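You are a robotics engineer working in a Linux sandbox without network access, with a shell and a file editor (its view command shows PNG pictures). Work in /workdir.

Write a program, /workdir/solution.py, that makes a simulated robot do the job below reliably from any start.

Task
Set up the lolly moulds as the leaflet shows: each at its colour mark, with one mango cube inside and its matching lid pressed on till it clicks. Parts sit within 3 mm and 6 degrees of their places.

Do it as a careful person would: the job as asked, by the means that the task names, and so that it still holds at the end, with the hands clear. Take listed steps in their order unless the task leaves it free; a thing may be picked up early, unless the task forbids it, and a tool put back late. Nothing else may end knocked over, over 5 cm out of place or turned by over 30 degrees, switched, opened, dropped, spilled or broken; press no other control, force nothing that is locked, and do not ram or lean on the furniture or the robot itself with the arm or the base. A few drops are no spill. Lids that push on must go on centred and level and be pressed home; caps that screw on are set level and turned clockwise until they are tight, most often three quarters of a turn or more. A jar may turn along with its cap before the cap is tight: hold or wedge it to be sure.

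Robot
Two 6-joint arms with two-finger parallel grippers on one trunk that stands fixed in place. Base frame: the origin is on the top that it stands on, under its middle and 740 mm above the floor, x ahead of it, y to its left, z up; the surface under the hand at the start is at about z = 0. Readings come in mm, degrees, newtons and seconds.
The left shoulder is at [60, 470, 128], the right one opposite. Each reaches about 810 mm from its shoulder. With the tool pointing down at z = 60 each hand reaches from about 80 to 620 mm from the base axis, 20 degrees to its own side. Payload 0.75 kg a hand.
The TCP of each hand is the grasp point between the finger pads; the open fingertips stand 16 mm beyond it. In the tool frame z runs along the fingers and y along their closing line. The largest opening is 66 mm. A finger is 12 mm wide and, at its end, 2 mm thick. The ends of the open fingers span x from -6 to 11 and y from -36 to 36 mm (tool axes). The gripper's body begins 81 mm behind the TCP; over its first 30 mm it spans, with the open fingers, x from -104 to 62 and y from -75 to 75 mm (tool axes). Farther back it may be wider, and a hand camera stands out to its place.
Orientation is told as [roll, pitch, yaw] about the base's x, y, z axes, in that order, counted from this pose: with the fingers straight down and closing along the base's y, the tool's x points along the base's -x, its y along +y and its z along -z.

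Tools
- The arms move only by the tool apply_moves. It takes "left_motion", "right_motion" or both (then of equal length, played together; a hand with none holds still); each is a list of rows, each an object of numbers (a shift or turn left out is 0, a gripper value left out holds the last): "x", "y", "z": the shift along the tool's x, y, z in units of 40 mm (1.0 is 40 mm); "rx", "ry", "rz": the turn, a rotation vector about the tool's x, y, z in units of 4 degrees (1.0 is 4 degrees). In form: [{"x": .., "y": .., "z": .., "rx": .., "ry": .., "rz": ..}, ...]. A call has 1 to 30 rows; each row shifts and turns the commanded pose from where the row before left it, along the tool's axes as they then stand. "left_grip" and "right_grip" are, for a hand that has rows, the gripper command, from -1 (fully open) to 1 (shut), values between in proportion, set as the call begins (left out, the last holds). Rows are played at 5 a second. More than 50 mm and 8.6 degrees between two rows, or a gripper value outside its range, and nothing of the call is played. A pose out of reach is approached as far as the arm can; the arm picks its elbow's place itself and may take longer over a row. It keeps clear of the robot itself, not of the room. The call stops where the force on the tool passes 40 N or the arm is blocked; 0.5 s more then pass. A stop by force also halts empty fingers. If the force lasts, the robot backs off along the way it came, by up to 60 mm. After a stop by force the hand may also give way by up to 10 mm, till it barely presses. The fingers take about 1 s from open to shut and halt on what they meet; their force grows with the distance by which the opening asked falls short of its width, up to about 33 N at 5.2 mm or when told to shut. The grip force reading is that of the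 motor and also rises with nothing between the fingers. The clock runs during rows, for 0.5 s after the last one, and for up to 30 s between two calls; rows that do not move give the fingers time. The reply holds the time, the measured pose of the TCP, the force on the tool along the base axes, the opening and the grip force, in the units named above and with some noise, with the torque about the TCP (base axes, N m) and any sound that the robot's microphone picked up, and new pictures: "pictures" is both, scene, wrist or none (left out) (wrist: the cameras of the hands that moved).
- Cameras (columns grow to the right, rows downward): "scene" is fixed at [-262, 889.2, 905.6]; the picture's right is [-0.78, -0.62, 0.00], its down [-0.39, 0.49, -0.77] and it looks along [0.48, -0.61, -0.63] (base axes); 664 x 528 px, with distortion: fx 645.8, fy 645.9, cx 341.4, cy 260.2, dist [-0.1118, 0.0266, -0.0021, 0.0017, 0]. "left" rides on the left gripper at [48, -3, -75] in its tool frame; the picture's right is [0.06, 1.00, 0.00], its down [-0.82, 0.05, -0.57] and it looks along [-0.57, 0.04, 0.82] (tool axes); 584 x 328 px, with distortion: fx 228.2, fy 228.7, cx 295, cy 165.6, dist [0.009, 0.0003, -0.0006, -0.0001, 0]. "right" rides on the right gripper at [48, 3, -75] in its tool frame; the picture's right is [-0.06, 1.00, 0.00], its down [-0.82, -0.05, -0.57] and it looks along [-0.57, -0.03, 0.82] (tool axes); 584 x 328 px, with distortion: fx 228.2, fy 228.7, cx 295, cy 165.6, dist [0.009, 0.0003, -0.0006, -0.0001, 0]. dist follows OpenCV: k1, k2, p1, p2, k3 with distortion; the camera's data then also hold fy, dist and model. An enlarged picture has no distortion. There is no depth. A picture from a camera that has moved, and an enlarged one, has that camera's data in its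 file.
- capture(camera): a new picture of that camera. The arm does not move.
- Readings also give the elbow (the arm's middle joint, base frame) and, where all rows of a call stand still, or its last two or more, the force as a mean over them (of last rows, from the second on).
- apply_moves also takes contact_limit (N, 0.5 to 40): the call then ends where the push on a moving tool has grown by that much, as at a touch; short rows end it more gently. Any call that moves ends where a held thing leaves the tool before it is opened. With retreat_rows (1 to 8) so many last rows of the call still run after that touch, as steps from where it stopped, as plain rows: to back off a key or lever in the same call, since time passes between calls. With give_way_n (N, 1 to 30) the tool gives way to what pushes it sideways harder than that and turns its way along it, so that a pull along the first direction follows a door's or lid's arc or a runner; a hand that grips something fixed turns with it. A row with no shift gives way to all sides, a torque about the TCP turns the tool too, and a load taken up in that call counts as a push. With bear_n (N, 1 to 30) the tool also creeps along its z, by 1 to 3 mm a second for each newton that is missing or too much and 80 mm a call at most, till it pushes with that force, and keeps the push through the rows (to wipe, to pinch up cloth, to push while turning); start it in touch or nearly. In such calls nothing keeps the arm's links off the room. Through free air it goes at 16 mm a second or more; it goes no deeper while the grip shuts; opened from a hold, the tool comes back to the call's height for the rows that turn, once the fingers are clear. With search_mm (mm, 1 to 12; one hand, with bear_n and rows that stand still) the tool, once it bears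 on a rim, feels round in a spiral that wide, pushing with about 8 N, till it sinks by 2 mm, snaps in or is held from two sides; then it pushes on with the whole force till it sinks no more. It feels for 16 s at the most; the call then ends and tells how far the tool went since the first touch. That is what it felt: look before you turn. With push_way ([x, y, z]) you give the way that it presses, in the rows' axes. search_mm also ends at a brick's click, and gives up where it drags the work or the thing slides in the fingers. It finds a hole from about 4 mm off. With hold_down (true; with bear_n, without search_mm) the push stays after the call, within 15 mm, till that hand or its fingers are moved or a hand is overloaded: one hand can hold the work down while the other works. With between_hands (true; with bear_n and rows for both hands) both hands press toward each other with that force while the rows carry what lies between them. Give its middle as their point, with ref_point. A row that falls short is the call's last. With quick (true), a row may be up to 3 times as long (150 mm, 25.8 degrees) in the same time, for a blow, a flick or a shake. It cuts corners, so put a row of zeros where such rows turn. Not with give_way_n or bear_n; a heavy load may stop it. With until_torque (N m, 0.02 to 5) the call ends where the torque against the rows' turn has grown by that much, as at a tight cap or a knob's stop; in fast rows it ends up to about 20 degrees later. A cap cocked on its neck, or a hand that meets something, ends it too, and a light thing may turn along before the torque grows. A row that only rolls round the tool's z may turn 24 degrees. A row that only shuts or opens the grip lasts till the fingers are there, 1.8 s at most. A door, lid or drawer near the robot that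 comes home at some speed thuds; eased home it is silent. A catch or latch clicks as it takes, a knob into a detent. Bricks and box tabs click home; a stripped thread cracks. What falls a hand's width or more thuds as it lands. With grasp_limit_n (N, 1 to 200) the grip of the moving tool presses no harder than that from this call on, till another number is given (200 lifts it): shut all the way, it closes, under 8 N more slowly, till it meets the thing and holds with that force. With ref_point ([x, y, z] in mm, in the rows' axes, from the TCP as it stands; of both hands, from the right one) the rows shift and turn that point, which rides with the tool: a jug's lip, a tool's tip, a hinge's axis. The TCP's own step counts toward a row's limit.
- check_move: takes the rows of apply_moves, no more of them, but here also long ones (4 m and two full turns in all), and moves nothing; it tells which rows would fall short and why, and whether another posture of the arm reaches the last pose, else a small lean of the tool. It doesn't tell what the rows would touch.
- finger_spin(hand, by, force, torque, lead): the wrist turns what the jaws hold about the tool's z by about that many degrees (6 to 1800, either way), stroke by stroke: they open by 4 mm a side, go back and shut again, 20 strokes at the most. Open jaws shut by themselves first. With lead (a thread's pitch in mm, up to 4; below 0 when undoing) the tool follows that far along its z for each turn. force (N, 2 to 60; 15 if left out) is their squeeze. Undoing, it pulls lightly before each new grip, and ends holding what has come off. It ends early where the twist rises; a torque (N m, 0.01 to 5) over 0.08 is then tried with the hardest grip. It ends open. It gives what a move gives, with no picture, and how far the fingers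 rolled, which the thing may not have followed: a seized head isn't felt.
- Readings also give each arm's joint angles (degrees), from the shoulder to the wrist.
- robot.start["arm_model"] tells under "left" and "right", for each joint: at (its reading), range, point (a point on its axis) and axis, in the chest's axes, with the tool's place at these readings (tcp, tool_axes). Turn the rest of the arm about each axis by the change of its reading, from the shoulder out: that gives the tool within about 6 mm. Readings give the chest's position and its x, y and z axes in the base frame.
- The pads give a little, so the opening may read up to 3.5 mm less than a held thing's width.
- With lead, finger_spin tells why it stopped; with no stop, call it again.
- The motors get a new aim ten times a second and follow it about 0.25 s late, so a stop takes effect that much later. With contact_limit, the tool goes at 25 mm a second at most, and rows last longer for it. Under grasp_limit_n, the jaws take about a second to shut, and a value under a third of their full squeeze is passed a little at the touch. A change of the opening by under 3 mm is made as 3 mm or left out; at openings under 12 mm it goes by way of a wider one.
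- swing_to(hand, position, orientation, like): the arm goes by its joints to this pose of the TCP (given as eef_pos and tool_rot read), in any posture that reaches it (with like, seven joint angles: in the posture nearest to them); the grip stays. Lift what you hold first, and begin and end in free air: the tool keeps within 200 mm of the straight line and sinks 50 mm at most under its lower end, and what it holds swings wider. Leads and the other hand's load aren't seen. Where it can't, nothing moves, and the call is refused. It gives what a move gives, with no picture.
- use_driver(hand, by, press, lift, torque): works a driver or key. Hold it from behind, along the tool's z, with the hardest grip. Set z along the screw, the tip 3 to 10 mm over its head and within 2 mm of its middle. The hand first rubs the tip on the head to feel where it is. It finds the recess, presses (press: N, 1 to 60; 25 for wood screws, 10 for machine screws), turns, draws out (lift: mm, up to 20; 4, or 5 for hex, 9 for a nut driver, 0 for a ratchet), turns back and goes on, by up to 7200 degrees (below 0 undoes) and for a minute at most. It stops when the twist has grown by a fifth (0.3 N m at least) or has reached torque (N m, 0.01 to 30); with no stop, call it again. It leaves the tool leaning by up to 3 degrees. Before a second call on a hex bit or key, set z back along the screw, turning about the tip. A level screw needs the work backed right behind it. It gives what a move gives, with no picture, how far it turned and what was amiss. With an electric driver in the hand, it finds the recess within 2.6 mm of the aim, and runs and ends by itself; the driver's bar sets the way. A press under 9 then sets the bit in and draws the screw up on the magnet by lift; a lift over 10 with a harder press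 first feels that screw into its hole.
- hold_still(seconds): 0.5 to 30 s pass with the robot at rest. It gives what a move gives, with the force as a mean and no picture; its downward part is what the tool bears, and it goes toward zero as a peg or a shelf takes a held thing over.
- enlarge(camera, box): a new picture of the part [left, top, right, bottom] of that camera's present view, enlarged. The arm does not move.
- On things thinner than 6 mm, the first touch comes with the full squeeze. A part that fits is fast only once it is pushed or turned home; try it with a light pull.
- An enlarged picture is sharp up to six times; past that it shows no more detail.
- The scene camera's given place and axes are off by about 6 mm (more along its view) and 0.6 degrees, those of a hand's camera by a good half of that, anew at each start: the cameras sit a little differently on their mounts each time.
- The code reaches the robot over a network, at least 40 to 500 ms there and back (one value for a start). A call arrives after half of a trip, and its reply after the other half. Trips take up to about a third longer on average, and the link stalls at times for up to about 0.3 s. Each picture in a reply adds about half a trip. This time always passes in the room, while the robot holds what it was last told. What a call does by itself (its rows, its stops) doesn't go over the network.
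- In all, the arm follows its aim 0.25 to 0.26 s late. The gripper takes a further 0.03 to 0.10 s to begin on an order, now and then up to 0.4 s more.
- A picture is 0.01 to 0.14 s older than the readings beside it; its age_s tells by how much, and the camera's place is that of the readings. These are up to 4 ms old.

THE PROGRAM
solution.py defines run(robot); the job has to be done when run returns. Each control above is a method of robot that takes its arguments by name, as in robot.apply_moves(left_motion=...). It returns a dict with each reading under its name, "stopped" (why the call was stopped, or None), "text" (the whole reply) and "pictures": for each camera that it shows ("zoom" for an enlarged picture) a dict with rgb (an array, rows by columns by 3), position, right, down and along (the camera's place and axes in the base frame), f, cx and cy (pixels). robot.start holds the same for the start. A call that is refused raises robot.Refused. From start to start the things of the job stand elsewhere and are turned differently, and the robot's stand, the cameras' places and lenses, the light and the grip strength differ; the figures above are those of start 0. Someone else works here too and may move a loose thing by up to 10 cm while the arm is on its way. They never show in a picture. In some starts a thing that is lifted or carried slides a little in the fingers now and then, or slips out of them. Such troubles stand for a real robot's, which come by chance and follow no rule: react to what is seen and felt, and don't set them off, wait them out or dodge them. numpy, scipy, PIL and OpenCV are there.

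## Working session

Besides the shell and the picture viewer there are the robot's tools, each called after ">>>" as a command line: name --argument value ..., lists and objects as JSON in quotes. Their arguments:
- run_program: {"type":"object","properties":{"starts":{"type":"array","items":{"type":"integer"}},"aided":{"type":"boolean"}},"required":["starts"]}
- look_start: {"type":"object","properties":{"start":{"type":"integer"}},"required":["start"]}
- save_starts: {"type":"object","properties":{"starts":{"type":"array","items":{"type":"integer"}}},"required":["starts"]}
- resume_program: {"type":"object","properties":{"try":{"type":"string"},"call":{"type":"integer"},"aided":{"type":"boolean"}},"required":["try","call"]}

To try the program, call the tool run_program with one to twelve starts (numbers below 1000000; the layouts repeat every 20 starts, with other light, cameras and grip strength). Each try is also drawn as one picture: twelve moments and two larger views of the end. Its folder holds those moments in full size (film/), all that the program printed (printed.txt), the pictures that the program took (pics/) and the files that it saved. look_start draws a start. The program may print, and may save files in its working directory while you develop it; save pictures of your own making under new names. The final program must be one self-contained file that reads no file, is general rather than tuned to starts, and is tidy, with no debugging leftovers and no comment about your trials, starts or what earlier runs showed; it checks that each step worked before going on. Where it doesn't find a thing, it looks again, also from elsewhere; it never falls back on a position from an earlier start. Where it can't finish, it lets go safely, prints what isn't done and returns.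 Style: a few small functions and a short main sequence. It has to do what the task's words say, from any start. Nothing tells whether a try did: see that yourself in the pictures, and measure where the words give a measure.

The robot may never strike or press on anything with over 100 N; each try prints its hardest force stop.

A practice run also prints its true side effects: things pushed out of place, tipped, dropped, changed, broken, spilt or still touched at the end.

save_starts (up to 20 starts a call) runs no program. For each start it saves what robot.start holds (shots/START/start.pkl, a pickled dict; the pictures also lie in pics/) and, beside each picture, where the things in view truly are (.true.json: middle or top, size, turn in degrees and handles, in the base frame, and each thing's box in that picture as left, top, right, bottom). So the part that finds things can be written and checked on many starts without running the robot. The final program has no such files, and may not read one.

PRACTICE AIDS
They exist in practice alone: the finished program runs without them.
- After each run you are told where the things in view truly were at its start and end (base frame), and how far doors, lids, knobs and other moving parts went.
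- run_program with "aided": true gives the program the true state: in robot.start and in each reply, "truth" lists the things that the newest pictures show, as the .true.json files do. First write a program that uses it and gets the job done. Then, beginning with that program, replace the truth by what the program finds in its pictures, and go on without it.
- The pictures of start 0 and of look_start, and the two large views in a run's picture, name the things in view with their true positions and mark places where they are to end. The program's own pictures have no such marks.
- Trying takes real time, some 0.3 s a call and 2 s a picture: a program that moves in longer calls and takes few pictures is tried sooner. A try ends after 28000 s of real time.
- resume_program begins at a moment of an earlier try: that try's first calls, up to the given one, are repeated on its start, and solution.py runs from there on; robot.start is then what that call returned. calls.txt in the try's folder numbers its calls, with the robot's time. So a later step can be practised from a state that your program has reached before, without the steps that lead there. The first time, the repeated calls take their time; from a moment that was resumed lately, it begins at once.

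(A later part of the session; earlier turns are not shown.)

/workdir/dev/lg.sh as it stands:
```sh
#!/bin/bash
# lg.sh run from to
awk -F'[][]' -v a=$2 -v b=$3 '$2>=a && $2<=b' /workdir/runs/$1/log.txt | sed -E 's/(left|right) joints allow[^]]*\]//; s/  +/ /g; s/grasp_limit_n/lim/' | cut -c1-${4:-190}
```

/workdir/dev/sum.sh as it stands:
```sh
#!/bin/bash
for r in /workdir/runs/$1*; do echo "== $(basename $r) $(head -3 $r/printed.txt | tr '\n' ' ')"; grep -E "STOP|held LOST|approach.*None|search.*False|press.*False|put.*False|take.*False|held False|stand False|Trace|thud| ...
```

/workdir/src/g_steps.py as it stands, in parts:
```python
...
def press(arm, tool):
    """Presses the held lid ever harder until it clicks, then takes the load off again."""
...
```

>>> run_program --starts '[33,35,36,39,20,27,25,26,28,29,41,42]' --aided true

```text
start 33: the program ran to its end; ended at 2161 s after 1557 calls; force stops 0; side effects: none; picture: runs/020_start33/film.png
truly, at the start (base frame, mm): lolly stand middle [280.0, -102.0, 26.0], turned 133.0 degrees; lolly mould middle [351.0, 217.0, 45.0], turned -73.0 degrees; mango cube middle [200.0, 285.0, 17.0], turned -90.0 degrees; lolly mould middle [418.0, 230.0, 45.0], turned -90.0 degrees; mango cube middle [242.0, 285.0, 17.0], turned -90.0 degrees; lolly mould middle [333.0, 150.0, 45.0], turned -90.0 degrees; mango cube middle [200.0, 230.0, 17.0], turned -90.0 degrees; lolly mould middle [407.0, 143.0, 45.0], turned 163.0 degrees; mango cube middle [242.0, 230.0, 17.0], turned -90.0 degrees; lolly mould middle [333.0, 310.0, 45.0], turned -90.0 degrees; mango cube middle [200.0, 175.0, 17.0], turned -90.0 degrees; mango cube middle [242.0, 175.0, 17.0], turned -90.0 degrees; stick lid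 middle [341.0, -317.0, 55.0], turned -88.0 degrees; stick lid middle [251.0, -320.0, 55.0], turned -88.0 degrees; stick lid middle [347.0, -477.0, 55.0], turned -88.0 degrees; stick lid middle [257.0, -480.0, 55.0], turned -88.0 degrees
truly, at the end (base frame, mm): lolly stand middle [281.0, -101.0, 26.0], turned 133.0 degrees; lolly mould middle [304.0, -176.0, 48.0], turned -110.0 degrees; lolly mould middle [354.0, -128.0, 48.0], turned -152.0 degrees; lolly mould middle [255.0, -124.0, 48.0], turned -116.0 degrees; lolly mould middle [307.0, -77.0, 48.0], turned 135.0 degrees; mango cube middle [309.0, -77.0, 19.0], turned 176.0 degrees; lolly mould middle [208.0, -73.0, 48.0], turned -122.0 degrees; mango cube middle [206.0, -74.0, 20.0], turned -109.0 degrees; lolly mould middle [260.0, -26.0, 48.0], turned -23.0 degrees; mango cube middle [261.0, -28.0, 19.0], turned 116.0 degrees; stick lid middle [304.0, -176.0, 89.0], turned -47.0 degrees; stick lid middle [354.0, -128.0, 89.0], turned -48.0 degrees; stick lid middle [255.0, -124.0, 89.0], turned 133.0 degrees; stick lid middle [307.0, -77.0, 89.0], turned 133.0 degrees; stick lid middle [260.0, -26.0, 89.0], turned -47.0 degrees; stick lid middle [208.0, -73.0, 89.0], turned -47.0 degrees
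{'put': 1, 'appr': 1, 'touch': 94}
calls 1557 looks 128 real 2622 cpu 75

start 35: the program ran to its end; ended at 1731 s after 1229 calls; force stops 0; side effects: none; picture: runs/020_start35/film.png
truly, at the start (base frame, mm): lolly stand middle [412.0, -20.0, 26.0], turned 96.0 degrees; lolly mould middle [383.0, 280.0, 45.0], turned -90.0 degrees; mango cube middle [250.0, 335.0, 17.0], turned -90.0 degrees; lolly mould middle [468.0, 280.0, 45.0], turned -90.0 degrees; mango cube middle [292.0, 335.0, 17.0], turned -90.0 degrees; lolly mould middle [383.0, 200.0, 45.0], turned -90.0 degrees; mango cube middle [250.0, 280.0, 17.0], turned -90.0 degrees; lolly mould middle [477.0, 210.0, 45.0], turned -99.0 degrees; mango cube middle [292.0, 280.0, 17.0], turned -90.0 degrees; lolly mould middle [383.0, 360.0, 45.0], turned -90.0 degrees; mango cube middle [250.0, 225.0, 17.0], turned -90.0 degrees; lolly mould middle [468.0, 360.0, 45.0], turned -90.0 degrees; mango cube middle [292.0, 225.0, 17.0], turned -90.0 degrees; stick lid middle [405.0, -241.0, 55.0], turned -82.0 degrees; stick lid middle [316.0, -254.0, 55.0], turned -82.0 degrees; stick lid middle [427.0, -400.0, 55.0], turned -82.0 degrees
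truly, at the end (base frame, mm): lolly stand middle [411.0, -21.0, 26.0], turned 96.0 degrees; lolly mould middle [454.0, -87.0, 48.0], turned -137.0 degrees; lolly mould middle [384.0, -94.0, 48.0], turned -79.0 degrees; lolly mould middle [376.0, -23.0, 48.0], turned 85.0 degrees; mango cube middle [373.0, -23.0, 20.0], turned -164.0 degrees; lolly mould middle [445.0, -16.0, 48.0], turned -125.0 degrees; mango cube middle [433.0, 54.0, 20.0], turned -172.0 degrees; lolly mould middle [437.0, 53.0, 48.0], turned -121.0 degrees; lolly mould middle [368.0, 45.0, 48.0], turned -117.0 degrees; mango cube middle [368.0, 47.0, 20.0], turned -57.0 degrees; stick lid middle [384.0, -94.0, 89.0], turned -84.0 degrees; stick lid middle [454.0, -87.0, 89.0], turned -85.0 degrees; stick lid middle [376.0, -23.0, 89.0], turned -83.0 degrees; stick lid middle [445.0, -16.0, 89.0], turned 97.0 degrees; stick lid middle [437.0, 53.0, 89.0], turned -84.0 degrees; stick lid middle [368.0, 45.0, 89.0], turned -84.0 degrees
{'touch': 48}
calls 1229 looks 119 real 2153 cpu 78

start 36: the program ran to its end; ended at 1545 s after 1010 calls; force stops 0; side effects: none; picture: runs/020_start36/film.png
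truly, at the start (base frame, mm): lolly stand middle [362.0, -119.0, 26.0], turned -84.0 degrees; lolly mould middle [367.0, 180.0, 45.0], turned -88.0 degrees; mango cube middle [233.0, 230.0, 17.0], turned -88.0 degrees; lolly mould middle [452.0, 182.0, 45.0], turned -88.0 degrees; mango cube middle [275.0, 231.0, 17.0], turned -88.0 degrees; lolly mould middle [370.0, 100.0, 45.0], turned -88.0 degrees; mango cube middle [235.0, 175.0, 17.0], turned -88.0 degrees; lolly mould middle [455.0, 102.0, 45.0], turned -88.0 degrees; mango cube middle [277.0, 176.0, 17.0], turned -88.0 degrees; lolly mould middle [365.0, 259.0, 45.0], turned -88.0 degrees; mango cube middle [237.0, 120.0, 17.0], turned -88.0 degrees; lolly mould middle [450.0, 262.0, 45.0], turned -88.0 degrees; mango cube middle [279.0, 121.0, 17.0], turned -88.0 degrees; stick lid middle [421.0, -345.0, 55.0], turned -102.0 degrees; stick lid middle [333.0, -327.0, 55.0], turned -102.0 degrees; stick lid middle [387.0, -502.0, 55.0], turned -102.0 degrees
truly, at the end (base frame, mm): lolly stand middle [362.0, -118.0, 26.0], turned -84.0 degrees; lolly mould middle [389.0, -44.0, 48.0], turned -100.0 degrees; mango cube middle [326.0, -123.0, 20.0], turned -88.0 degrees; lolly mould middle [320.0, -52.0, 48.0], turned 142.0 degrees; lolly mould middle [398.0, -114.0, 48.0], turned -81.0 degrees; mango cube middle [387.0, -45.0, 20.0], turned 91.0 degrees; lolly mould middle [327.0, -121.0, 48.0], turned -95.0 degrees; mango cube middle [317.0, -54.0, 22.0], turned 75.0 degrees; lolly mould middle [336.0, -191.0, 48.0], turned -2.0 degrees; lolly mould middle [405.0, -184.0, 48.0], turned -70.0 degrees; stick lid middle [320.0, -52.0, 89.0], turned -83.0 degrees; stick lid middle [389.0, -44.0, 89.0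], turned -84.0 degrees; stick lid middle [327.0, -121.0, 89.0], turned -84.0 degrees; stick lid middle [398.0, -114.0, 89.0], turned -84.0 degrees; stick lid middle [336.0, -191.0, 89.0], turned -84.0 degrees; stick lid middle [405.0, -184.0, 89.0], turned -83.0 degrees
{'put': 2, 'touch': 27}
calls 1010 looks 131 real 1754 cpu 82

start 39: the program ran to its end; ended at 2037 s after 1274 calls; force stops 0; side effects: none; picture: runs/020_start39/film.png
truly, at the start (base frame, mm): lolly stand middle [273.0, -72.0, 26.0], turned -57.0 degrees; lolly mould middle [333.0, 230.0, 45.0], turned -90.0 degrees; lolly mould middle [418.0, 230.0, 45.0], turned -90.0 degrees; mango cube middle [242.0, 285.0, 17.0], turned -90.0 degrees; lolly mould middle [333.0, 150.0, 45.0], turned -90.0 degrees; lolly mould middle [439.0, 130.0, 45.0], turned 64.0 degrees; mango cube middle [242.0, 230.0, 17.0], turned -90.0 degrees; lolly mould middle [333.0, 310.0, 45.0], turned -90.0 degrees; lolly mould middle [418.0, 310.0, 45.0], turned -90.0 degrees; mango cube middle [242.0, 175.0, 17.0], turned -90.0 degrees; stick lid middle [351.0, -286.0, 55.0], turned -82.0 degrees; stick lid middle [262.0, -298.0, 55.0], turned -82.0 degrees; stick lid middle [372.0, -444.0, 55.0], turned -82.0 degrees; stick lid middle [283.0, -456.0, 55.0], turned -82.0 degrees; stick lid middle [362.0, -365.0, 55.0], turned -82.0 degrees; stick lid middle [272.0, -377.0, 55.0], turned -82.0 degrees
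truly, at the end (base frame, mm): lolly stand middle [273.0, -71.0, 26.0], turned -57.0 degrees; lolly mould middle [265.0, 6.0, 48.0], turned -152.0 degrees; lolly mould middle [207.0, -31.0, 48.0], turned -121.0 degrees; lolly mould middle [245.0, -89.0, 48.0], turned -114.0 degrees; mango cube middle [304.0, -57.0, 19.0], turned -151.0 degrees; lolly mould middle [303.0, -52.0, 48.0], turned 64.0 degrees; lolly mould middle [341.0, -110.0, 48.0], turned -139.0 degrees; mango cube middle [262.0, 7.0, 20.0], turned -61.0 degrees; lolly mould middle [281.0, -149.0, 48.0], turned -144.0 degrees; mango cube middle [205.0, -32.0, 19.0], turned -69.0 degrees; stick lid middle [265.0, 6.0, 89.0], turned -58.0 degrees; stick lid middle [207.0, -31.0, 89.0], turned -54.0 degrees; stick lid middle [245.0, -89.0, 89.0], turned 123.0 degrees; stick lid middle [303.0, -52.0, 89.0], turned 123.0 degrees; stick lid middle [341.0, -110.0, 89.0], turned -58.0 degrees; stick lid middle [281.0, -149.0, 89.0], turned -57.0 degrees
{'touch': 61}
calls 1274 looks 119 real 2435 cpu 72

start 20: the program ran to its end; ended at 1503 s after 944 calls; force stops 0; side effects: none; picture: runs/020_start20/film.png
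truly, at the start (base frame, mm): lolly stand middle [348.0, 37.0, 26.0], turned -126.0 degrees; lolly mould middle [383.0, 330.0, 45.0], turned -90.0 degrees; mango cube middle [250.0, 385.0, 17.0], turned -90.0 degrees; lolly mould middle [468.0, 330.0, 45.0], turned -90.0 degrees; mango cube middle [292.0, 385.0, 17.0], turned -90.0 degrees; lolly mould middle [383.0, 250.0, 45.0], turned -90.0 degrees; mango cube middle [250.0, 330.0, 17.0], turned -90.0 degrees; lolly mould middle [467.0, 236.0, 45.0], turned 91.0 degrees; mango cube middle [292.0, 330.0, 17.0], turned -90.0 degrees; lolly mould middle [383.0, 410.0, 45.0], turned -90.0 degrees; mango cube middle [250.0, 275.0, 17.0], turned -90.0 degrees; lolly mould middle [468.0, 410.0, 45.0], turned -90.0 degrees; mango cube middle [292.0, 275.0, 17.0], turned -90.0 degrees; stick lid middle [377.0, -195.0, 55.0], turned -73.0 degrees; stick lid middle [290.0, -221.0, 55.0], turned -73.0 degrees; stick lid middle [423.0, -348.0, 55.0], turned -73.0 degrees
truly, at the end (base frame, mm): lolly stand middle [348.0, 37.0, 26.0], turned -126.0 degrees; lolly mould middle [416.0, 72.0, 48.0], turned -137.0 degrees; lolly mould middle [360.0, 114.0, 48.0], turned -147.0 degrees; lolly mould middle [319.0, 57.0, 48.0], turned -130.0 degrees; lolly mould middle [376.0, 17.0, 48.0], turned 35.0 degrees; lolly mould middle [335.0, -41.0, 48.0], turned -149.0 degrees; lolly mould middle [278.0, 1.0, 48.0], turned -126.0 degrees; mango cube middle [313.0, 58.0, 20.0], turned -112.0 degrees; stick lid middle [360.0, 114.0, 89.0], turned 55.0 degrees; stick lid middle [319.0, 57.0, 89.0], turned -125.0 degrees; stick lid middle [335.0, -41.0, 89.0], turned -125.0 degrees; stick lid middle [278.0, 1.0, 89.0], turned -125.0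 degrees; napkin middle [351.0, 657.0, 18.0], its own corners [[315.0, 611.0, 1.0], [265.0, 679.0, 15.0], [380.0, 758.0, 1.0], [467.0, 548.0, 1.0]], 32% lying open; fruit dish middle [271.0, 330.0, 10.0], turned -90.0 degrees; lolly mould tray middle [363.0, 330.0, 8.0], turned -90.0 degrees; lolly lid tray middle [354.0, -286.0, 25.0], turned -73.0 degrees
{'take': 1, 'touch': 21}
calls 944 looks 119 real 1771 cpu 69

start 27: the program ran to its end; ended at 1898 s after 1294 calls; force stops 0; side effects: none; picture: runs/020_start27/film.png
truly, at the start (base frame, mm): lolly stand middle [357.0, -18.0, 26.0], turned -5.0 degrees; lolly mould middle [381.0, 297.0, 45.0], turned -90.0 degrees; mango cube middle [248.0, 351.0, 17.0], turned -90.0 degrees; lolly mould middle [466.0, 297.0, 45.0], turned -90.0 degrees; mango cube middle [290.0, 351.0, 17.0], turned -90.0 degrees; lolly mould middle [381.0, 217.0, 45.0], turned -90.0 degrees; mango cube middle [249.0, 296.0, 17.0], turned -90.0 degrees; lolly mould middle [466.0, 217.0, 45.0], turned -90.0 degrees; mango cube middle [291.0, 296.0, 17.0], turned -90.0 degrees; lolly mould middle [381.0, 377.0, 45.0], turned -90.0 degrees; mango cube middle [249.0, 241.0, 17.0], turned -90.0 degrees; lolly mould middle [466.0, 377.0, 45.0], turned -90.0 degrees; mango cube middle [291.0, 241.0, 17.0], turned -90.0 degrees; stick lid middle [417.0, -260.0, 55.0], turned -90.0 degrees; stick lid middle [327.0, -260.0, 55.0], turned -90.0 degrees; stick lid middle [416.0, -420.0, 55.0], turned -90.0 degrees
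truly, at the end (base frame, mm): lolly stand middle [359.0, -18.0, 26.0], turned -5.0 degrees; lolly mould middle [291.0, 23.0, 48.0], turned -131.0 degrees; lolly mould middle [286.0, -45.0, 48.0], turned -108.0 degrees; lolly mould middle [355.0, -52.0, 48.0], turned -103.0 degrees; mango cube middle [356.0, 16.0, 20.0], turned -84.0 degrees; lolly mould middle [361.0, 17.0, 48.0], turned -131.0 degrees; lolly mould middle [431.0, 10.0, 48.0], turned -130.0 degrees; mango cube middle [287.0, 19.0, 20.0], turned -47.0 degrees; lolly mould middle [426.0, -59.0, 48.0], turned -122.0 degrees; mango cube middle [283.0, -46.0, 20.0], turned -155.0 degrees; stick lid middle [286.0, -45.0, 89.0], turned 175.0 degrees; stick lid middle [291.0, 23.0, 89.0], turned -5.0 degrees; stick lid middle [355.0, -52.0, 89.0], turned 175.0 degrees; stick lid middle [361.0, 17.0, 89.0], turned -5.0 degrees; stick lid middle [426.0, -59.0, 89.0], turned 175.0 degrees; stick lid middle [431.0, 10.0, 89.0], turned 175.0 degrees
{'put': 1, 'touch': 55}
calls 1294 looks 120 real 2443 cpu 71

start 25: the program ran to its end; ended at 1742 s after 1191 calls; force stops 0; side effects: none; picture: runs/020_start25/film.png
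truly, at the start (base frame, mm): lolly stand middle [326.0, -56.0, 26.0], turned -3.0 degrees; lolly mould middle [378.0, 247.0, 45.0], turned -88.0 degrees; mango cube middle [243.0, 296.0, 17.0], turned -88.0 degrees; lolly mould middle [463.0, 250.0, 45.0], turned -88.0 degrees; mango cube middle [285.0, 298.0, 17.0], turned -88.0 degrees; lolly mould middle [381.0, 167.0, 45.0], turned -88.0 degrees; mango cube middle [246.0, 241.0, 17.0], turned -88.0 degrees; lolly mould middle [495.0, 159.0, 45.0], turned 83.0 degrees; mango cube middle [288.0, 243.0, 17.0], turned -88.0 degrees; lolly mould middle [375.0, 327.0, 45.0], turned -88.0 degrees; mango cube middle [248.0, 186.0, 17.0], turned -88.0 degrees; lolly mould middle [460.0, 330.0, 45.0], turned -88.0 degrees; mango cube middle [290.0, 188.0, 17.0], turned -88.0 degrees; stick lid middle [404.0, -266.0, 55.0], turned -77.0 degrees; stick lid middle [316.0, -287.0, 55.0], turned -77.0 degrees; stick lid middle [441.0, -421.0, 55.0], turned -77.0 degrees
truly, at the end (base frame, mm): lolly stand middle [326.0, -56.0, 26.0], turned -3.0 degrees; lolly mould middle [255.0, -86.0, 48.0], turned 76.0 degrees; lolly mould middle [258.0, -17.0, 48.0], turned -110.0 degrees; lolly mould middle [325.0, -90.0, 48.0], turned -103.0 degrees; lolly mould middle [328.0, -20.0, 48.0], turned 35.0 degrees; lolly mould middle [397.0, -24.0, 48.0], turned -112.0 degrees; mango cube middle [331.0, -22.0, 19.0], turned 51.0 degrees; lolly mould middle [395.0, -94.0, 48.0], turned -141.0 degrees; mango cube middle [261.0, -18.0, 19.0], turned -129.0 degrees; stick lid middle [255.0, -86.0, 89.0], turned 178.0 degrees; stick lid middle [258.0, -17.0, 89.0], turned 178.0 degrees; stick lid middle [325.0, -90.0, 89.0], turned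 -2.0 degrees; stick lid middle [328.0, -20.0, 89.0], turned -3.0 degrees; stick lid middle [397.0, -24.0, 89.0], turned -3.0 degrees; stick lid middle [395.0, -94.0, 89.0], turned 179.0 degrees; napkin middle [351.0, 557.0, 18.0], its own corners [[315.0, 511.0, 1.0], [265.0, 579.0, 15.0], [380.0, 658.0, 1.0], [467.0, 448.0, 1.0]], 32% lying open
{'put': 1, 'touch': 43}
calls 1191 looks 123 real 2201 cpu 70

start 26: the program ran to its end; ended at 1552 s after 942 calls; force stops 0; side effects: none; picture: runs/020_start26/film.png
truly, at the start (base frame, mm): lolly stand middle [274.0, -114.0, 26.0], turned -149.0 degrees; lolly mould middle [319.0, 177.0, 45.0], turned -89.0 degrees; mango cube middle [186.0, 231.0, 17.0], turned -89.0 degrees; lolly mould middle [404.0, 178.0, 45.0], turned -89.0 degrees; mango cube middle [228.0, 231.0, 17.0], turned -89.0 degrees; lolly mould middle [319.0, 97.0, 45.0], turned -89.0 degrees; mango cube middle [186.0, 176.0, 17.0], turned -89.0 degrees; lolly mould middle [404.0, 98.0, 45.0], turned -89.0 degrees; mango cube middle [228.0, 176.0, 17.0], turned -89.0 degrees; lolly mould middle [318.0, 257.0, 45.0], turned -89.0 degrees; mango cube middle [187.0, 121.0, 17.0], turned -89.0 degrees; lolly mould middle [403.0, 258.0, 45.0], turned -89.0 degrees; mango cube middle [229.0, 121.0, 17.0], turned -89.0 degrees; stick lid middle [344.0, -365.0, 55.0], turned -89.0 degrees; stick lid middle [254.0, -367.0, 55.0], turned -89.0 degrees; stick lid middle [346.0, -525.0, 55.0], turned -89.0 degrees
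truly, at the end (base frame, mm): lolly stand middle [274.0, -114.0, 26.0], turned -149.0 degrees; lolly mould middle [351.0, -109.0, 48.0], turned -95.0 degrees; lolly mould middle [317.0, -48.0, 48.0], turned -105.0 degrees; lolly mould middle [292.0, -143.0, 48.0], turned -92.0 degrees; mango cube middle [318.0, -51.0, 20.0], turned -20.0 degrees; lolly mould middle [256.0, -83.0, 48.0], turned -122.0 degrees; mango cube middle [256.0, -79.0, 19.0], turned 37.0 degrees; lolly mould middle [232.0, -179.0, 48.0], turned -96.0 degrees; lolly mould middle [195.0, -118.0, 48.0], turned -123.0 degrees; mango cube middle [353.0, -113.0, 20.0], turned 3.0 degrees; stick lid middle [351.0, -109.0, 89.0], turned -149.0 degrees; stick lid middle [317.0, -48.0, 89.0], turned -150.0 degrees; stick lid middle [292.0, -143.0, 89.0], turned 31.0 degrees; stick lid middle [256.0, -83.0, 89.0], turned 31.0 degrees; stick lid middle [232.0, -179.0, 89.0], turned -149.0 degrees; stick lid middle [195.0, -118.0, 89.0], turned -149.0 degrees
{'put': 1, 'lost': 1, 'aim': 1, 'touch': 20}
calls 942 looks 130 real 1830 cpu 83

start 28: the program ran to its end; ended at 4812 s after 2826 calls; force stops 1, the hardest at 40 N; side effects: none; picture: runs/020_start28/film.png
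truly, at the start (base frame, mm): lolly stand middle [375.0, 45.0, 26.0], turned 81.0 degrees; lolly mould middle [383.0, 330.0, 45.0], turned -90.0 degrees; mango cube middle [250.0, 385.0, 17.0], turned -90.0 degrees; lolly mould middle [468.0, 330.0, 45.0], turned -90.0 degrees; mango cube middle [292.0, 385.0, 17.0], turned -90.0 degrees; lolly mould middle [383.0, 250.0, 45.0], turned -90.0 degrees; mango cube middle [250.0, 330.0, 17.0], turned -90.0 degrees; lolly mould middle [496.0, 261.0, 45.0], turned 176.0 degrees; mango cube middle [292.0, 330.0, 17.0], turned -90.0 degrees; lolly mould middle [383.0, 410.0, 45.0], turned -90.0 degrees; mango cube middle [250.0, 275.0, 17.0], turned -90.0 degrees; lolly mould middle [468.0, 410.0, 45.0], turned -90.0 degrees; mango cube middle [292.0, 275.0, 17.0], turned -90.0 degrees; stick lid middle [395.0, -196.0, 55.0], turned -80.0 degrees; stick lid middle [306.0, -211.0, 55.0], turned -80.0 degrees; stick lid middle [421.0, -354.0, 55.0], turned -80.0 degrees
truly, at the end (base frame, mm): lolly stand middle [373.0, 45.0, 26.0], turned 81.0 degrees; lolly mould middle [328.0, -17.0, 48.0], turned -122.0 degrees; lolly mould middle [397.0, -29.0, 48.0], turned -131.0 degrees; lolly mould middle [339.0, 51.0, 48.0], turned -100.0 degrees; lolly mould middle [408.0, 40.0, 48.0], turned 140.0 degrees; lolly mould middle [420.0, 108.0, 48.0], turned -116.0 degrees; lolly mould middle [351.0, 119.0, 48.0], turned -132.0 degrees; stick lid middle [328.0, -17.0, 89.0], turned -99.0 degrees; stick lid middle [397.0, -29.0, 89.0], turned -99.0 degrees; stick lid middle [339.0, 51.0, 89.0], turned 81.0 degrees; stick lid middle [408.0, 40.0, 89.0], turned 80.0 degrees; stick lid middle [351.0, 119.0, 89.0], turned -98.0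 degrees; stick lid middle [420.0, 108.0, 89.0], turned 80.0 degrees; napkin middle [351.0, 657.0, 18.0], its own corners [[315.0, 611.0, 1.0], [266.0, 679.0, 15.0], [380.0, 758.0, 1.0], [467.0, 547.0, 1.0]], 32% lying open; fruit dish middle [271.0, 330.0, 10.0], turned -90.0 degrees; lolly mould tray middle [363.0, 330.0, 8.0], turned -90.0 degrees
{'stop': 1, 'put': 7, 'stand': 7, 'check': 15, 'touch': 119, 'relay': 1}
calls 2826 looks 368 real 5432 cpu 145

start 29: the program ran to its end; ended at 1301 s after 895 calls; force stops 0; side effects: none; picture: runs/020_start29/film.png
truly, at the start (base frame, mm): lolly stand middle [367.0, -72.0, 26.0], turned -87.0 degrees; lolly mould middle [368.0, 248.0, 45.0], turned -88.0 degrees; mango cube middle [234.0, 297.0, 17.0], turned -88.0 degrees; lolly mould middle [453.0, 251.0, 45.0], turned -88.0 degrees; mango cube middle [276.0, 299.0, 17.0], turned -88.0 degrees; lolly mould middle [371.0, 168.0, 45.0], turned -88.0 degrees; mango cube middle [236.0, 242.0, 17.0], turned -88.0 degrees; lolly mould middle [456.0, 171.0, 45.0], turned -88.0 degrees; mango cube middle [278.0, 244.0, 17.0], turned -88.0 degrees; lolly mould middle [365.0, 328.0, 45.0], turned -88.0 degrees; mango cube middle [238.0, 187.0, 17.0], turned -88.0 degrees; lolly mould middle [450.0, 331.0, 45.0], turned -88.0 degrees; mango cube middle [280.0, 189.0, 17.0], turned -88.0 degrees; stick lid middle [406.0, -272.0, 55.0], turned -81.0 degrees; stick lid middle [317.0, -285.0, 55.0], turned -81.0 degrees; stick lid middle [430.0, -430.0, 55.0], turned -81.0 degrees
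truly, at the end (base frame, mm): lolly stand middle [367.0, -72.0, 26.0], turned -87.0 degrees; lolly mould middle [397.0, 0.0, 48.0], turned -110.0 degrees; lolly mould middle [329.0, -3.0, 48.0], turned -113.0 degrees; lolly mould middle [402.0, -70.0, 48.0], turned -83.0 degrees; mango cube middle [331.0, -69.0, 20.0], turned -15.0 degrees; lolly mould middle [331.0, -73.0, 48.0], turned -99.0 degrees; lolly mould middle [335.0, -145.0, 48.0], turned -107.0 degrees; mango cube middle [331.0, -1.0, 20.0], turned 79.0 degrees; lolly mould middle [406.0, -139.0, 48.0], turned -60.0 degrees; mango cube middle [398.0, 1.0, 20.0], turned -145.0 degrees; stick lid middle [329.0, -3.0, 89.0], turned -87.0 degrees; stick lid middle [397.0, 0.0, 89.0], turned 92.0 degrees; stick lid middle [331.0, -73.0, 89.0], turned 94.0 degrees; stick lid middle [402.0, -70.0, 89.0], turned 94.0 degrees; stick lid middle [335.0, -145.0, 89.0], turned -88.0 degrees; stick lid middle [406.0, -139.0, 89.0], turned -87.0 degrees
{'touch': 18}
calls 895 looks 118 real 1553 cpu 68

start 41: the program ran to its end; ended at 1491 s after 894 calls; force stops 0; side effects: none; picture: runs/020_start41/film.png
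truly, at the start (base frame, mm): lolly stand middle [352.0, 3.0, 26.0], turned 162.0 degrees; lolly mould middle [383.0, 330.0, 45.0], turned -90.0 degrees; mango cube middle [250.0, 385.0, 17.0], turned -90.0 degrees; lolly mould middle [468.0, 330.0, 45.0], turned -90.0 degrees; mango cube middle [292.0, 385.0, 17.0], turned -90.0 degrees; lolly mould middle [383.0, 250.0, 45.0], turned -90.0 degrees; mango cube middle [250.0, 330.0, 17.0], turned -90.0 degrees; lolly mould middle [468.0, 250.0, 45.0], turned -90.0 degrees; mango cube middle [292.0, 330.0, 17.0], turned -90.0 degrees; lolly mould middle [383.0, 410.0, 45.0], turned -90.0 degrees; lolly mould middle [468.0, 410.0, 45.0], turned -90.0 degrees; mango cube middle [292.0, 275.0, 17.0], turned -90.0 degrees; stick lid middle [412.0, -204.0, 55.0], turned -88.0 degrees; stick lid middle [322.0, -207.0, 55.0], turned -88.0 degrees; stick lid middle [418.0, -364.0, 55.0], turned -88.0 degrees; stick lid middle [328.0, -367.0, 55.0], turned -88.0 degrees
truly, at the end (base frame, mm): lolly stand middle [352.0, 3.0, 26.0], turned 162.0 degrees; lolly mould middle [430.0, 13.0, 48.0], turned 11.0 degrees; lolly mould middle [409.0, -52.0, 48.0], turned -142.0 degrees; lolly mould middle [342.0, -30.0, 48.0], turned -123.0 degrees; lolly mould middle [365.0, 36.0, 48.0], turned -118.0 degrees; lolly mould middle [276.0, -7.0, 48.0], turned -142.0 degrees; lolly mould middle [298.0, 58.0, 48.0], turned -109.0 degrees; mango cube middle [278.0, -6.0, 20.0], turned -137.0 degrees; stick lid middle [409.0, -52.0, 89.0], turned 161.0 degrees; stick lid middle [430.0, 13.0, 89.0], turned -18.0 degrees; stick lid middle [342.0, -30.0, 89.0], turned 162.0 degrees; stick lid middle [365.0, 36.0, 89.0], turned -18.0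 degrees; stick lid middle [276.0, -7.0, 89.0], turned 161.0 degrees; stick lid middle [298.0, 58.0, 89.0], turned 162.0 degrees; napkin middle [351.0, 657.0, 18.0], its own corners [[315.0, 611.0, 1.0], [266.0, 679.0, 15.0], [380.0, 758.0, 1.0], [467.0, 547.0, 1.0]], 32% lying open; fruit dish middle [271.0, 330.0, 10.0], turned -90.0 degrees
{'touch': 14, 'relay': 2}
calls 894 looks 129 real 1709 cpu 77

start 42: the program ran to its end; ended at 1537 s after 958 calls; force stops 0; side effects: none; picture: runs/020_start42/film.png
truly, at the start (base frame, mm): lolly stand middle [354.0, 0.0, 26.0], turned 14.0 degrees; lolly mould middle [372.0, 295.0, 45.0], turned -91.0 degrees; mango cube middle [241.0, 353.0, 17.0], turned -91.0 degrees; lolly mould middle [457.0, 293.0, 45.0], turned -91.0 degrees; mango cube middle [283.0, 352.0, 17.0], turned -91.0 degrees; lolly mould middle [370.0, 215.0, 45.0], turned -91.0 degrees; mango cube middle [240.0, 298.0, 17.0], turned -91.0 degrees; lolly mould middle [561.0, 245.0, 41.0], turned 37.0 degrees; mango cube middle [282.0, 297.0, 17.0], turned -91.0 degrees; lolly mould middle [374.0, 375.0, 45.0], turned -91.0 degrees; mango cube middle [238.0, 243.0, 17.0], turned -91.0 degrees; lolly mould middle [459.0, 373.0, 45.0], turned -91.0 degrees; mango cube middle [280.0, 242.0, 17.0], turned -91.0 degrees; stick lid middle [408.0, -250.0, 55.0], turned -90.0 degrees; stick lid middle [318.0, -250.0, 55.0], turned -90.0 degrees; stick lid middle [408.0, -410.0, 55.0], turned -90.0 degrees
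truly, at the end (base frame, mm): lolly stand middle [354.0, 0.0, 26.0], turned 14.0 degrees; lolly mould middle [296.0, -51.0, 48.0], turned -141.0 degrees; lolly mould middle [278.0, 16.0, 48.0], turned -148.0 degrees; lolly mould middle [364.0, -33.0, 48.0], turned 105.0 degrees; lolly mould middle [346.0, 35.0, 48.0], turned 129.0 degrees; mango cube middle [295.0, -50.0, 20.0], turned -174.0 degrees; lolly mould middle [431.0, -16.0, 48.0], turned -126.0 degrees; mango cube middle [279.0, 18.0, 20.0], turned -148.0 degrees; lolly mould middle [412.0, 51.0, 48.0], turned -113.0 degrees; mango cube middle [346.0, 36.0, 20.0], turned -153.0 degrees; stick lid middle [296.0, -51.0, 89.0], turned -165.0 degrees; stick lid middle [278.0, 16.0, 89.0], turned 13.0 degrees; stick lid middle [346.0, 35.0, 89.0], turned -165.0 degrees; stick lid middle [364.0, -33.0, 89.0], turned 14.0 degrees; stick lid middle [431.0, -16.0, 89.0], turned -166.0 degrees; stick lid middle [412.0, 51.0, 89.0], turned -165.0 degrees
{'touch': 21}
calls 958 looks 118 real 1836 cpu 68
```

```bash
cd /workdir; cp -r src old/src_020; grep -c "press.*True" runs/020_start20/log.txt; dev/sum.sh 020_start26 12 120; n=$(grep -m1 "held LOST" runs/020_start26/log.txt | sed -E 's/\[([0-9]+).*/\1/'); dev/lg.sh 020_start26 $((n-16)) $((n+22)) 140
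```

```text
6
== 020_start26 {'put': 1, 'lost': 1, 'aim': 1, 'touch': 20} calls 942 looks 130 real 1830 cpu 83 
[363] put (left H70,35,p,0) -> False
[367] held LOST
[367] aim (left H70,35,p,0) -> None
[352] look 70 left <[239.4 -28.5 177.9] az-75 t0>
[352] stand True [-0.5 1.3 -0.2] 0.09
[352] held True moved in tool axes [ 7.5 -0.4 -19.8] [ 0. 0. -0.]
[353] l n10 <[ 227.1 -191.6 119.4] az-75 t41> F[-0.2 -0.6 4.5] w19.6/4.4 
[353] aim (left H70,35,p,0) -> <[ 227.8 -191.7 94.7] az-75 t42>
[355] l n2 d[-0.5 -0.4 15. ] r[ 0. -0.1 -0.3] F[ 0.1 -3.1 4.6] w19.6/4.5 
[356] l n2 d[ 0.1 -1.4 12.3] r[-0.7 -0.3 0.4] F[ 1.9 -4.1 6.8] w19.7/4.5 
[357] l n1 d[ 0.2 -1.9 11.8] r[-0.9 -0.4 0.3] F[ 5.3 -15.7 8.8] w19.7/4.5 
[358] l n1 d[-0.5 -0.3 11.9] r[-0.4 -0.2 0.3] F[-1.9 1.6 4.5] w19.7/4.9 
[359] l n2 d[ 0.1 -1.6 11.4] r[-1.2 -0.3 0.2] F[ 1.3 -6. 12.1] w19.7/4.2 
[360] l n2 d[ 0.3 -1.7 11.2] r[-1.2 -0.3 0.1] F[ 2. -7.4 16.6] w19.6/4.8 
[361] l n2 d[ 0.4 -1.7 11.1] r[-1.2 -0.1 0. ] F[ 0.7 -2.1 20.4] w19.6/5.1 
[362] l n4 d[-0.5 -1.1 10.7] r[-1.1 0.6 0.5] F[-1.8 6.8 18.1] w26.6/0.2 g27 
[363] l n5 d[ 1.8 -1. 10.5] r[-1. 0.2 0.5] F[-0.6 8.3 18.7] w20.3/3.6 g4 
[363] drop (left <[ 227.8 -191.7 94.7] az-75 t42>) -> False
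[363] put (left <[ 227.8 -191.7 94.7] az-75 t42> H70,35,p,0) -> False
[364] l n3 <[ 235.5 -187.7 104.2] az-75 t41> F[ 3.5 -11.3 9.4] w13.3/2.6 
[365] l n10 <[230.6 -28.6 160. ] az-75 t3> F[-0.7 1.3 -4.8] w4.0/0.2 
[367] look 71 left <[231.5 -27.1 160.5] az-75 t3>
[367] stand True [ 0.9 -0.7 -1.1] -0.37
[367] held LOST
[367] aim (left H70,35,p,0) -> None
[368] l n3 <[229.2 -24.5 197. ] az-75 t3> F[-7.4 19.2 -7.7] w4.0/0.0 
[369] l n3 <[219.2 4.7 244.4] az-75 t4> F[ 0.6 -3. -4.6] w65.8/0.0 g66 
[369] let_go (left) -> None
[370] l n21 <[230.4 519.1 224. ] az-0 t3> F[-4.1 -2.3 -4.6] w65.8/0.0 
[371] r n17 <[ 224.2 -185.2 162.3] az-30 t31> F[-5.3 -5.7 -2.9] w65.8/0.0 
[373] look 72 right <[ 224.2 -184.3 162.9] az-30 t31>
[373] stand True [ 0.3 -0.2 0.8] -0.07
[373] contents purple -0.426
[373] check (cube H70,35,p,0 False) -> True
[374] r n30 <[181.4 97.7 144.3] az85 t20> F[1.1 2.2 4. ] w65.8/0.1 g66 
[375] r n2 <[181.8 95.6 97.5] az85 t19> F[0.9 1.5 3.7] w65.8/0.0 g66 
[377] look 73 right <[183.3 94.9 95.6] az85 t19>
[377] update ~mcube@[220. 121. 16.][-2. -2.5 -0.2]
[378] r n30 <[ 226.4 -515.5 222.8] az0 t1> F[-4.5 1.6 -5.8] w65.8/0.0 
[379] r n1 <[ 227.1 -515.9 222.8] az0 t1> F[-4.7 1.8 -6. ] w65.8/0.0 
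[380] l n28 <[176.9 232.4 98. ] az-93 t1> F[ 0.4 -0.4 5.1] w65.8/0.1 g66 
[382] look 74 left <[177.7 234.4 97.1] az-93 t1>
[382] update ~mcube@[221. 179. 16.][ 1.6 3.3 -0.1] ~mcube@[178. 178. 16.][ 0.6 3.2 -0. ]
[382] approach (cube H0,35,o,0) -> (left mcube@[177. 234. 16.] <[177.2 229.5 28.2] az-86 t0> <[ 4. 0. 12.] az-0 t0>)
[383] l n2 <[177.6 227.6 81.1] az-86 t0> F[ 0.3 -1.1 3.7] w52.8/0.1 g36 
[384] l n2 <[178.8 230. 65.5] az-85 t0> F[ 2.1 -2.3 3.4] w34.9/0.1 g36 
[386] look 75 left <[179.6 232. 64.7] az-85 t0>
[387] l n2 <[176.6 227.2 53.7] az-86 t0> F[ 0.5 -0.9 4.2] w34.9/0.1 g36 
[388] l n1 <[176.2 229.2 42.7] az-86 t0> F[ 0.2 -1.7 4.3] w34.9/0.2 g36 
[389] l n1 <[177.7 229.3 34.3] az-86 t0> F[ 1. -1. 4.4] w34.9/0.1 g36 
```

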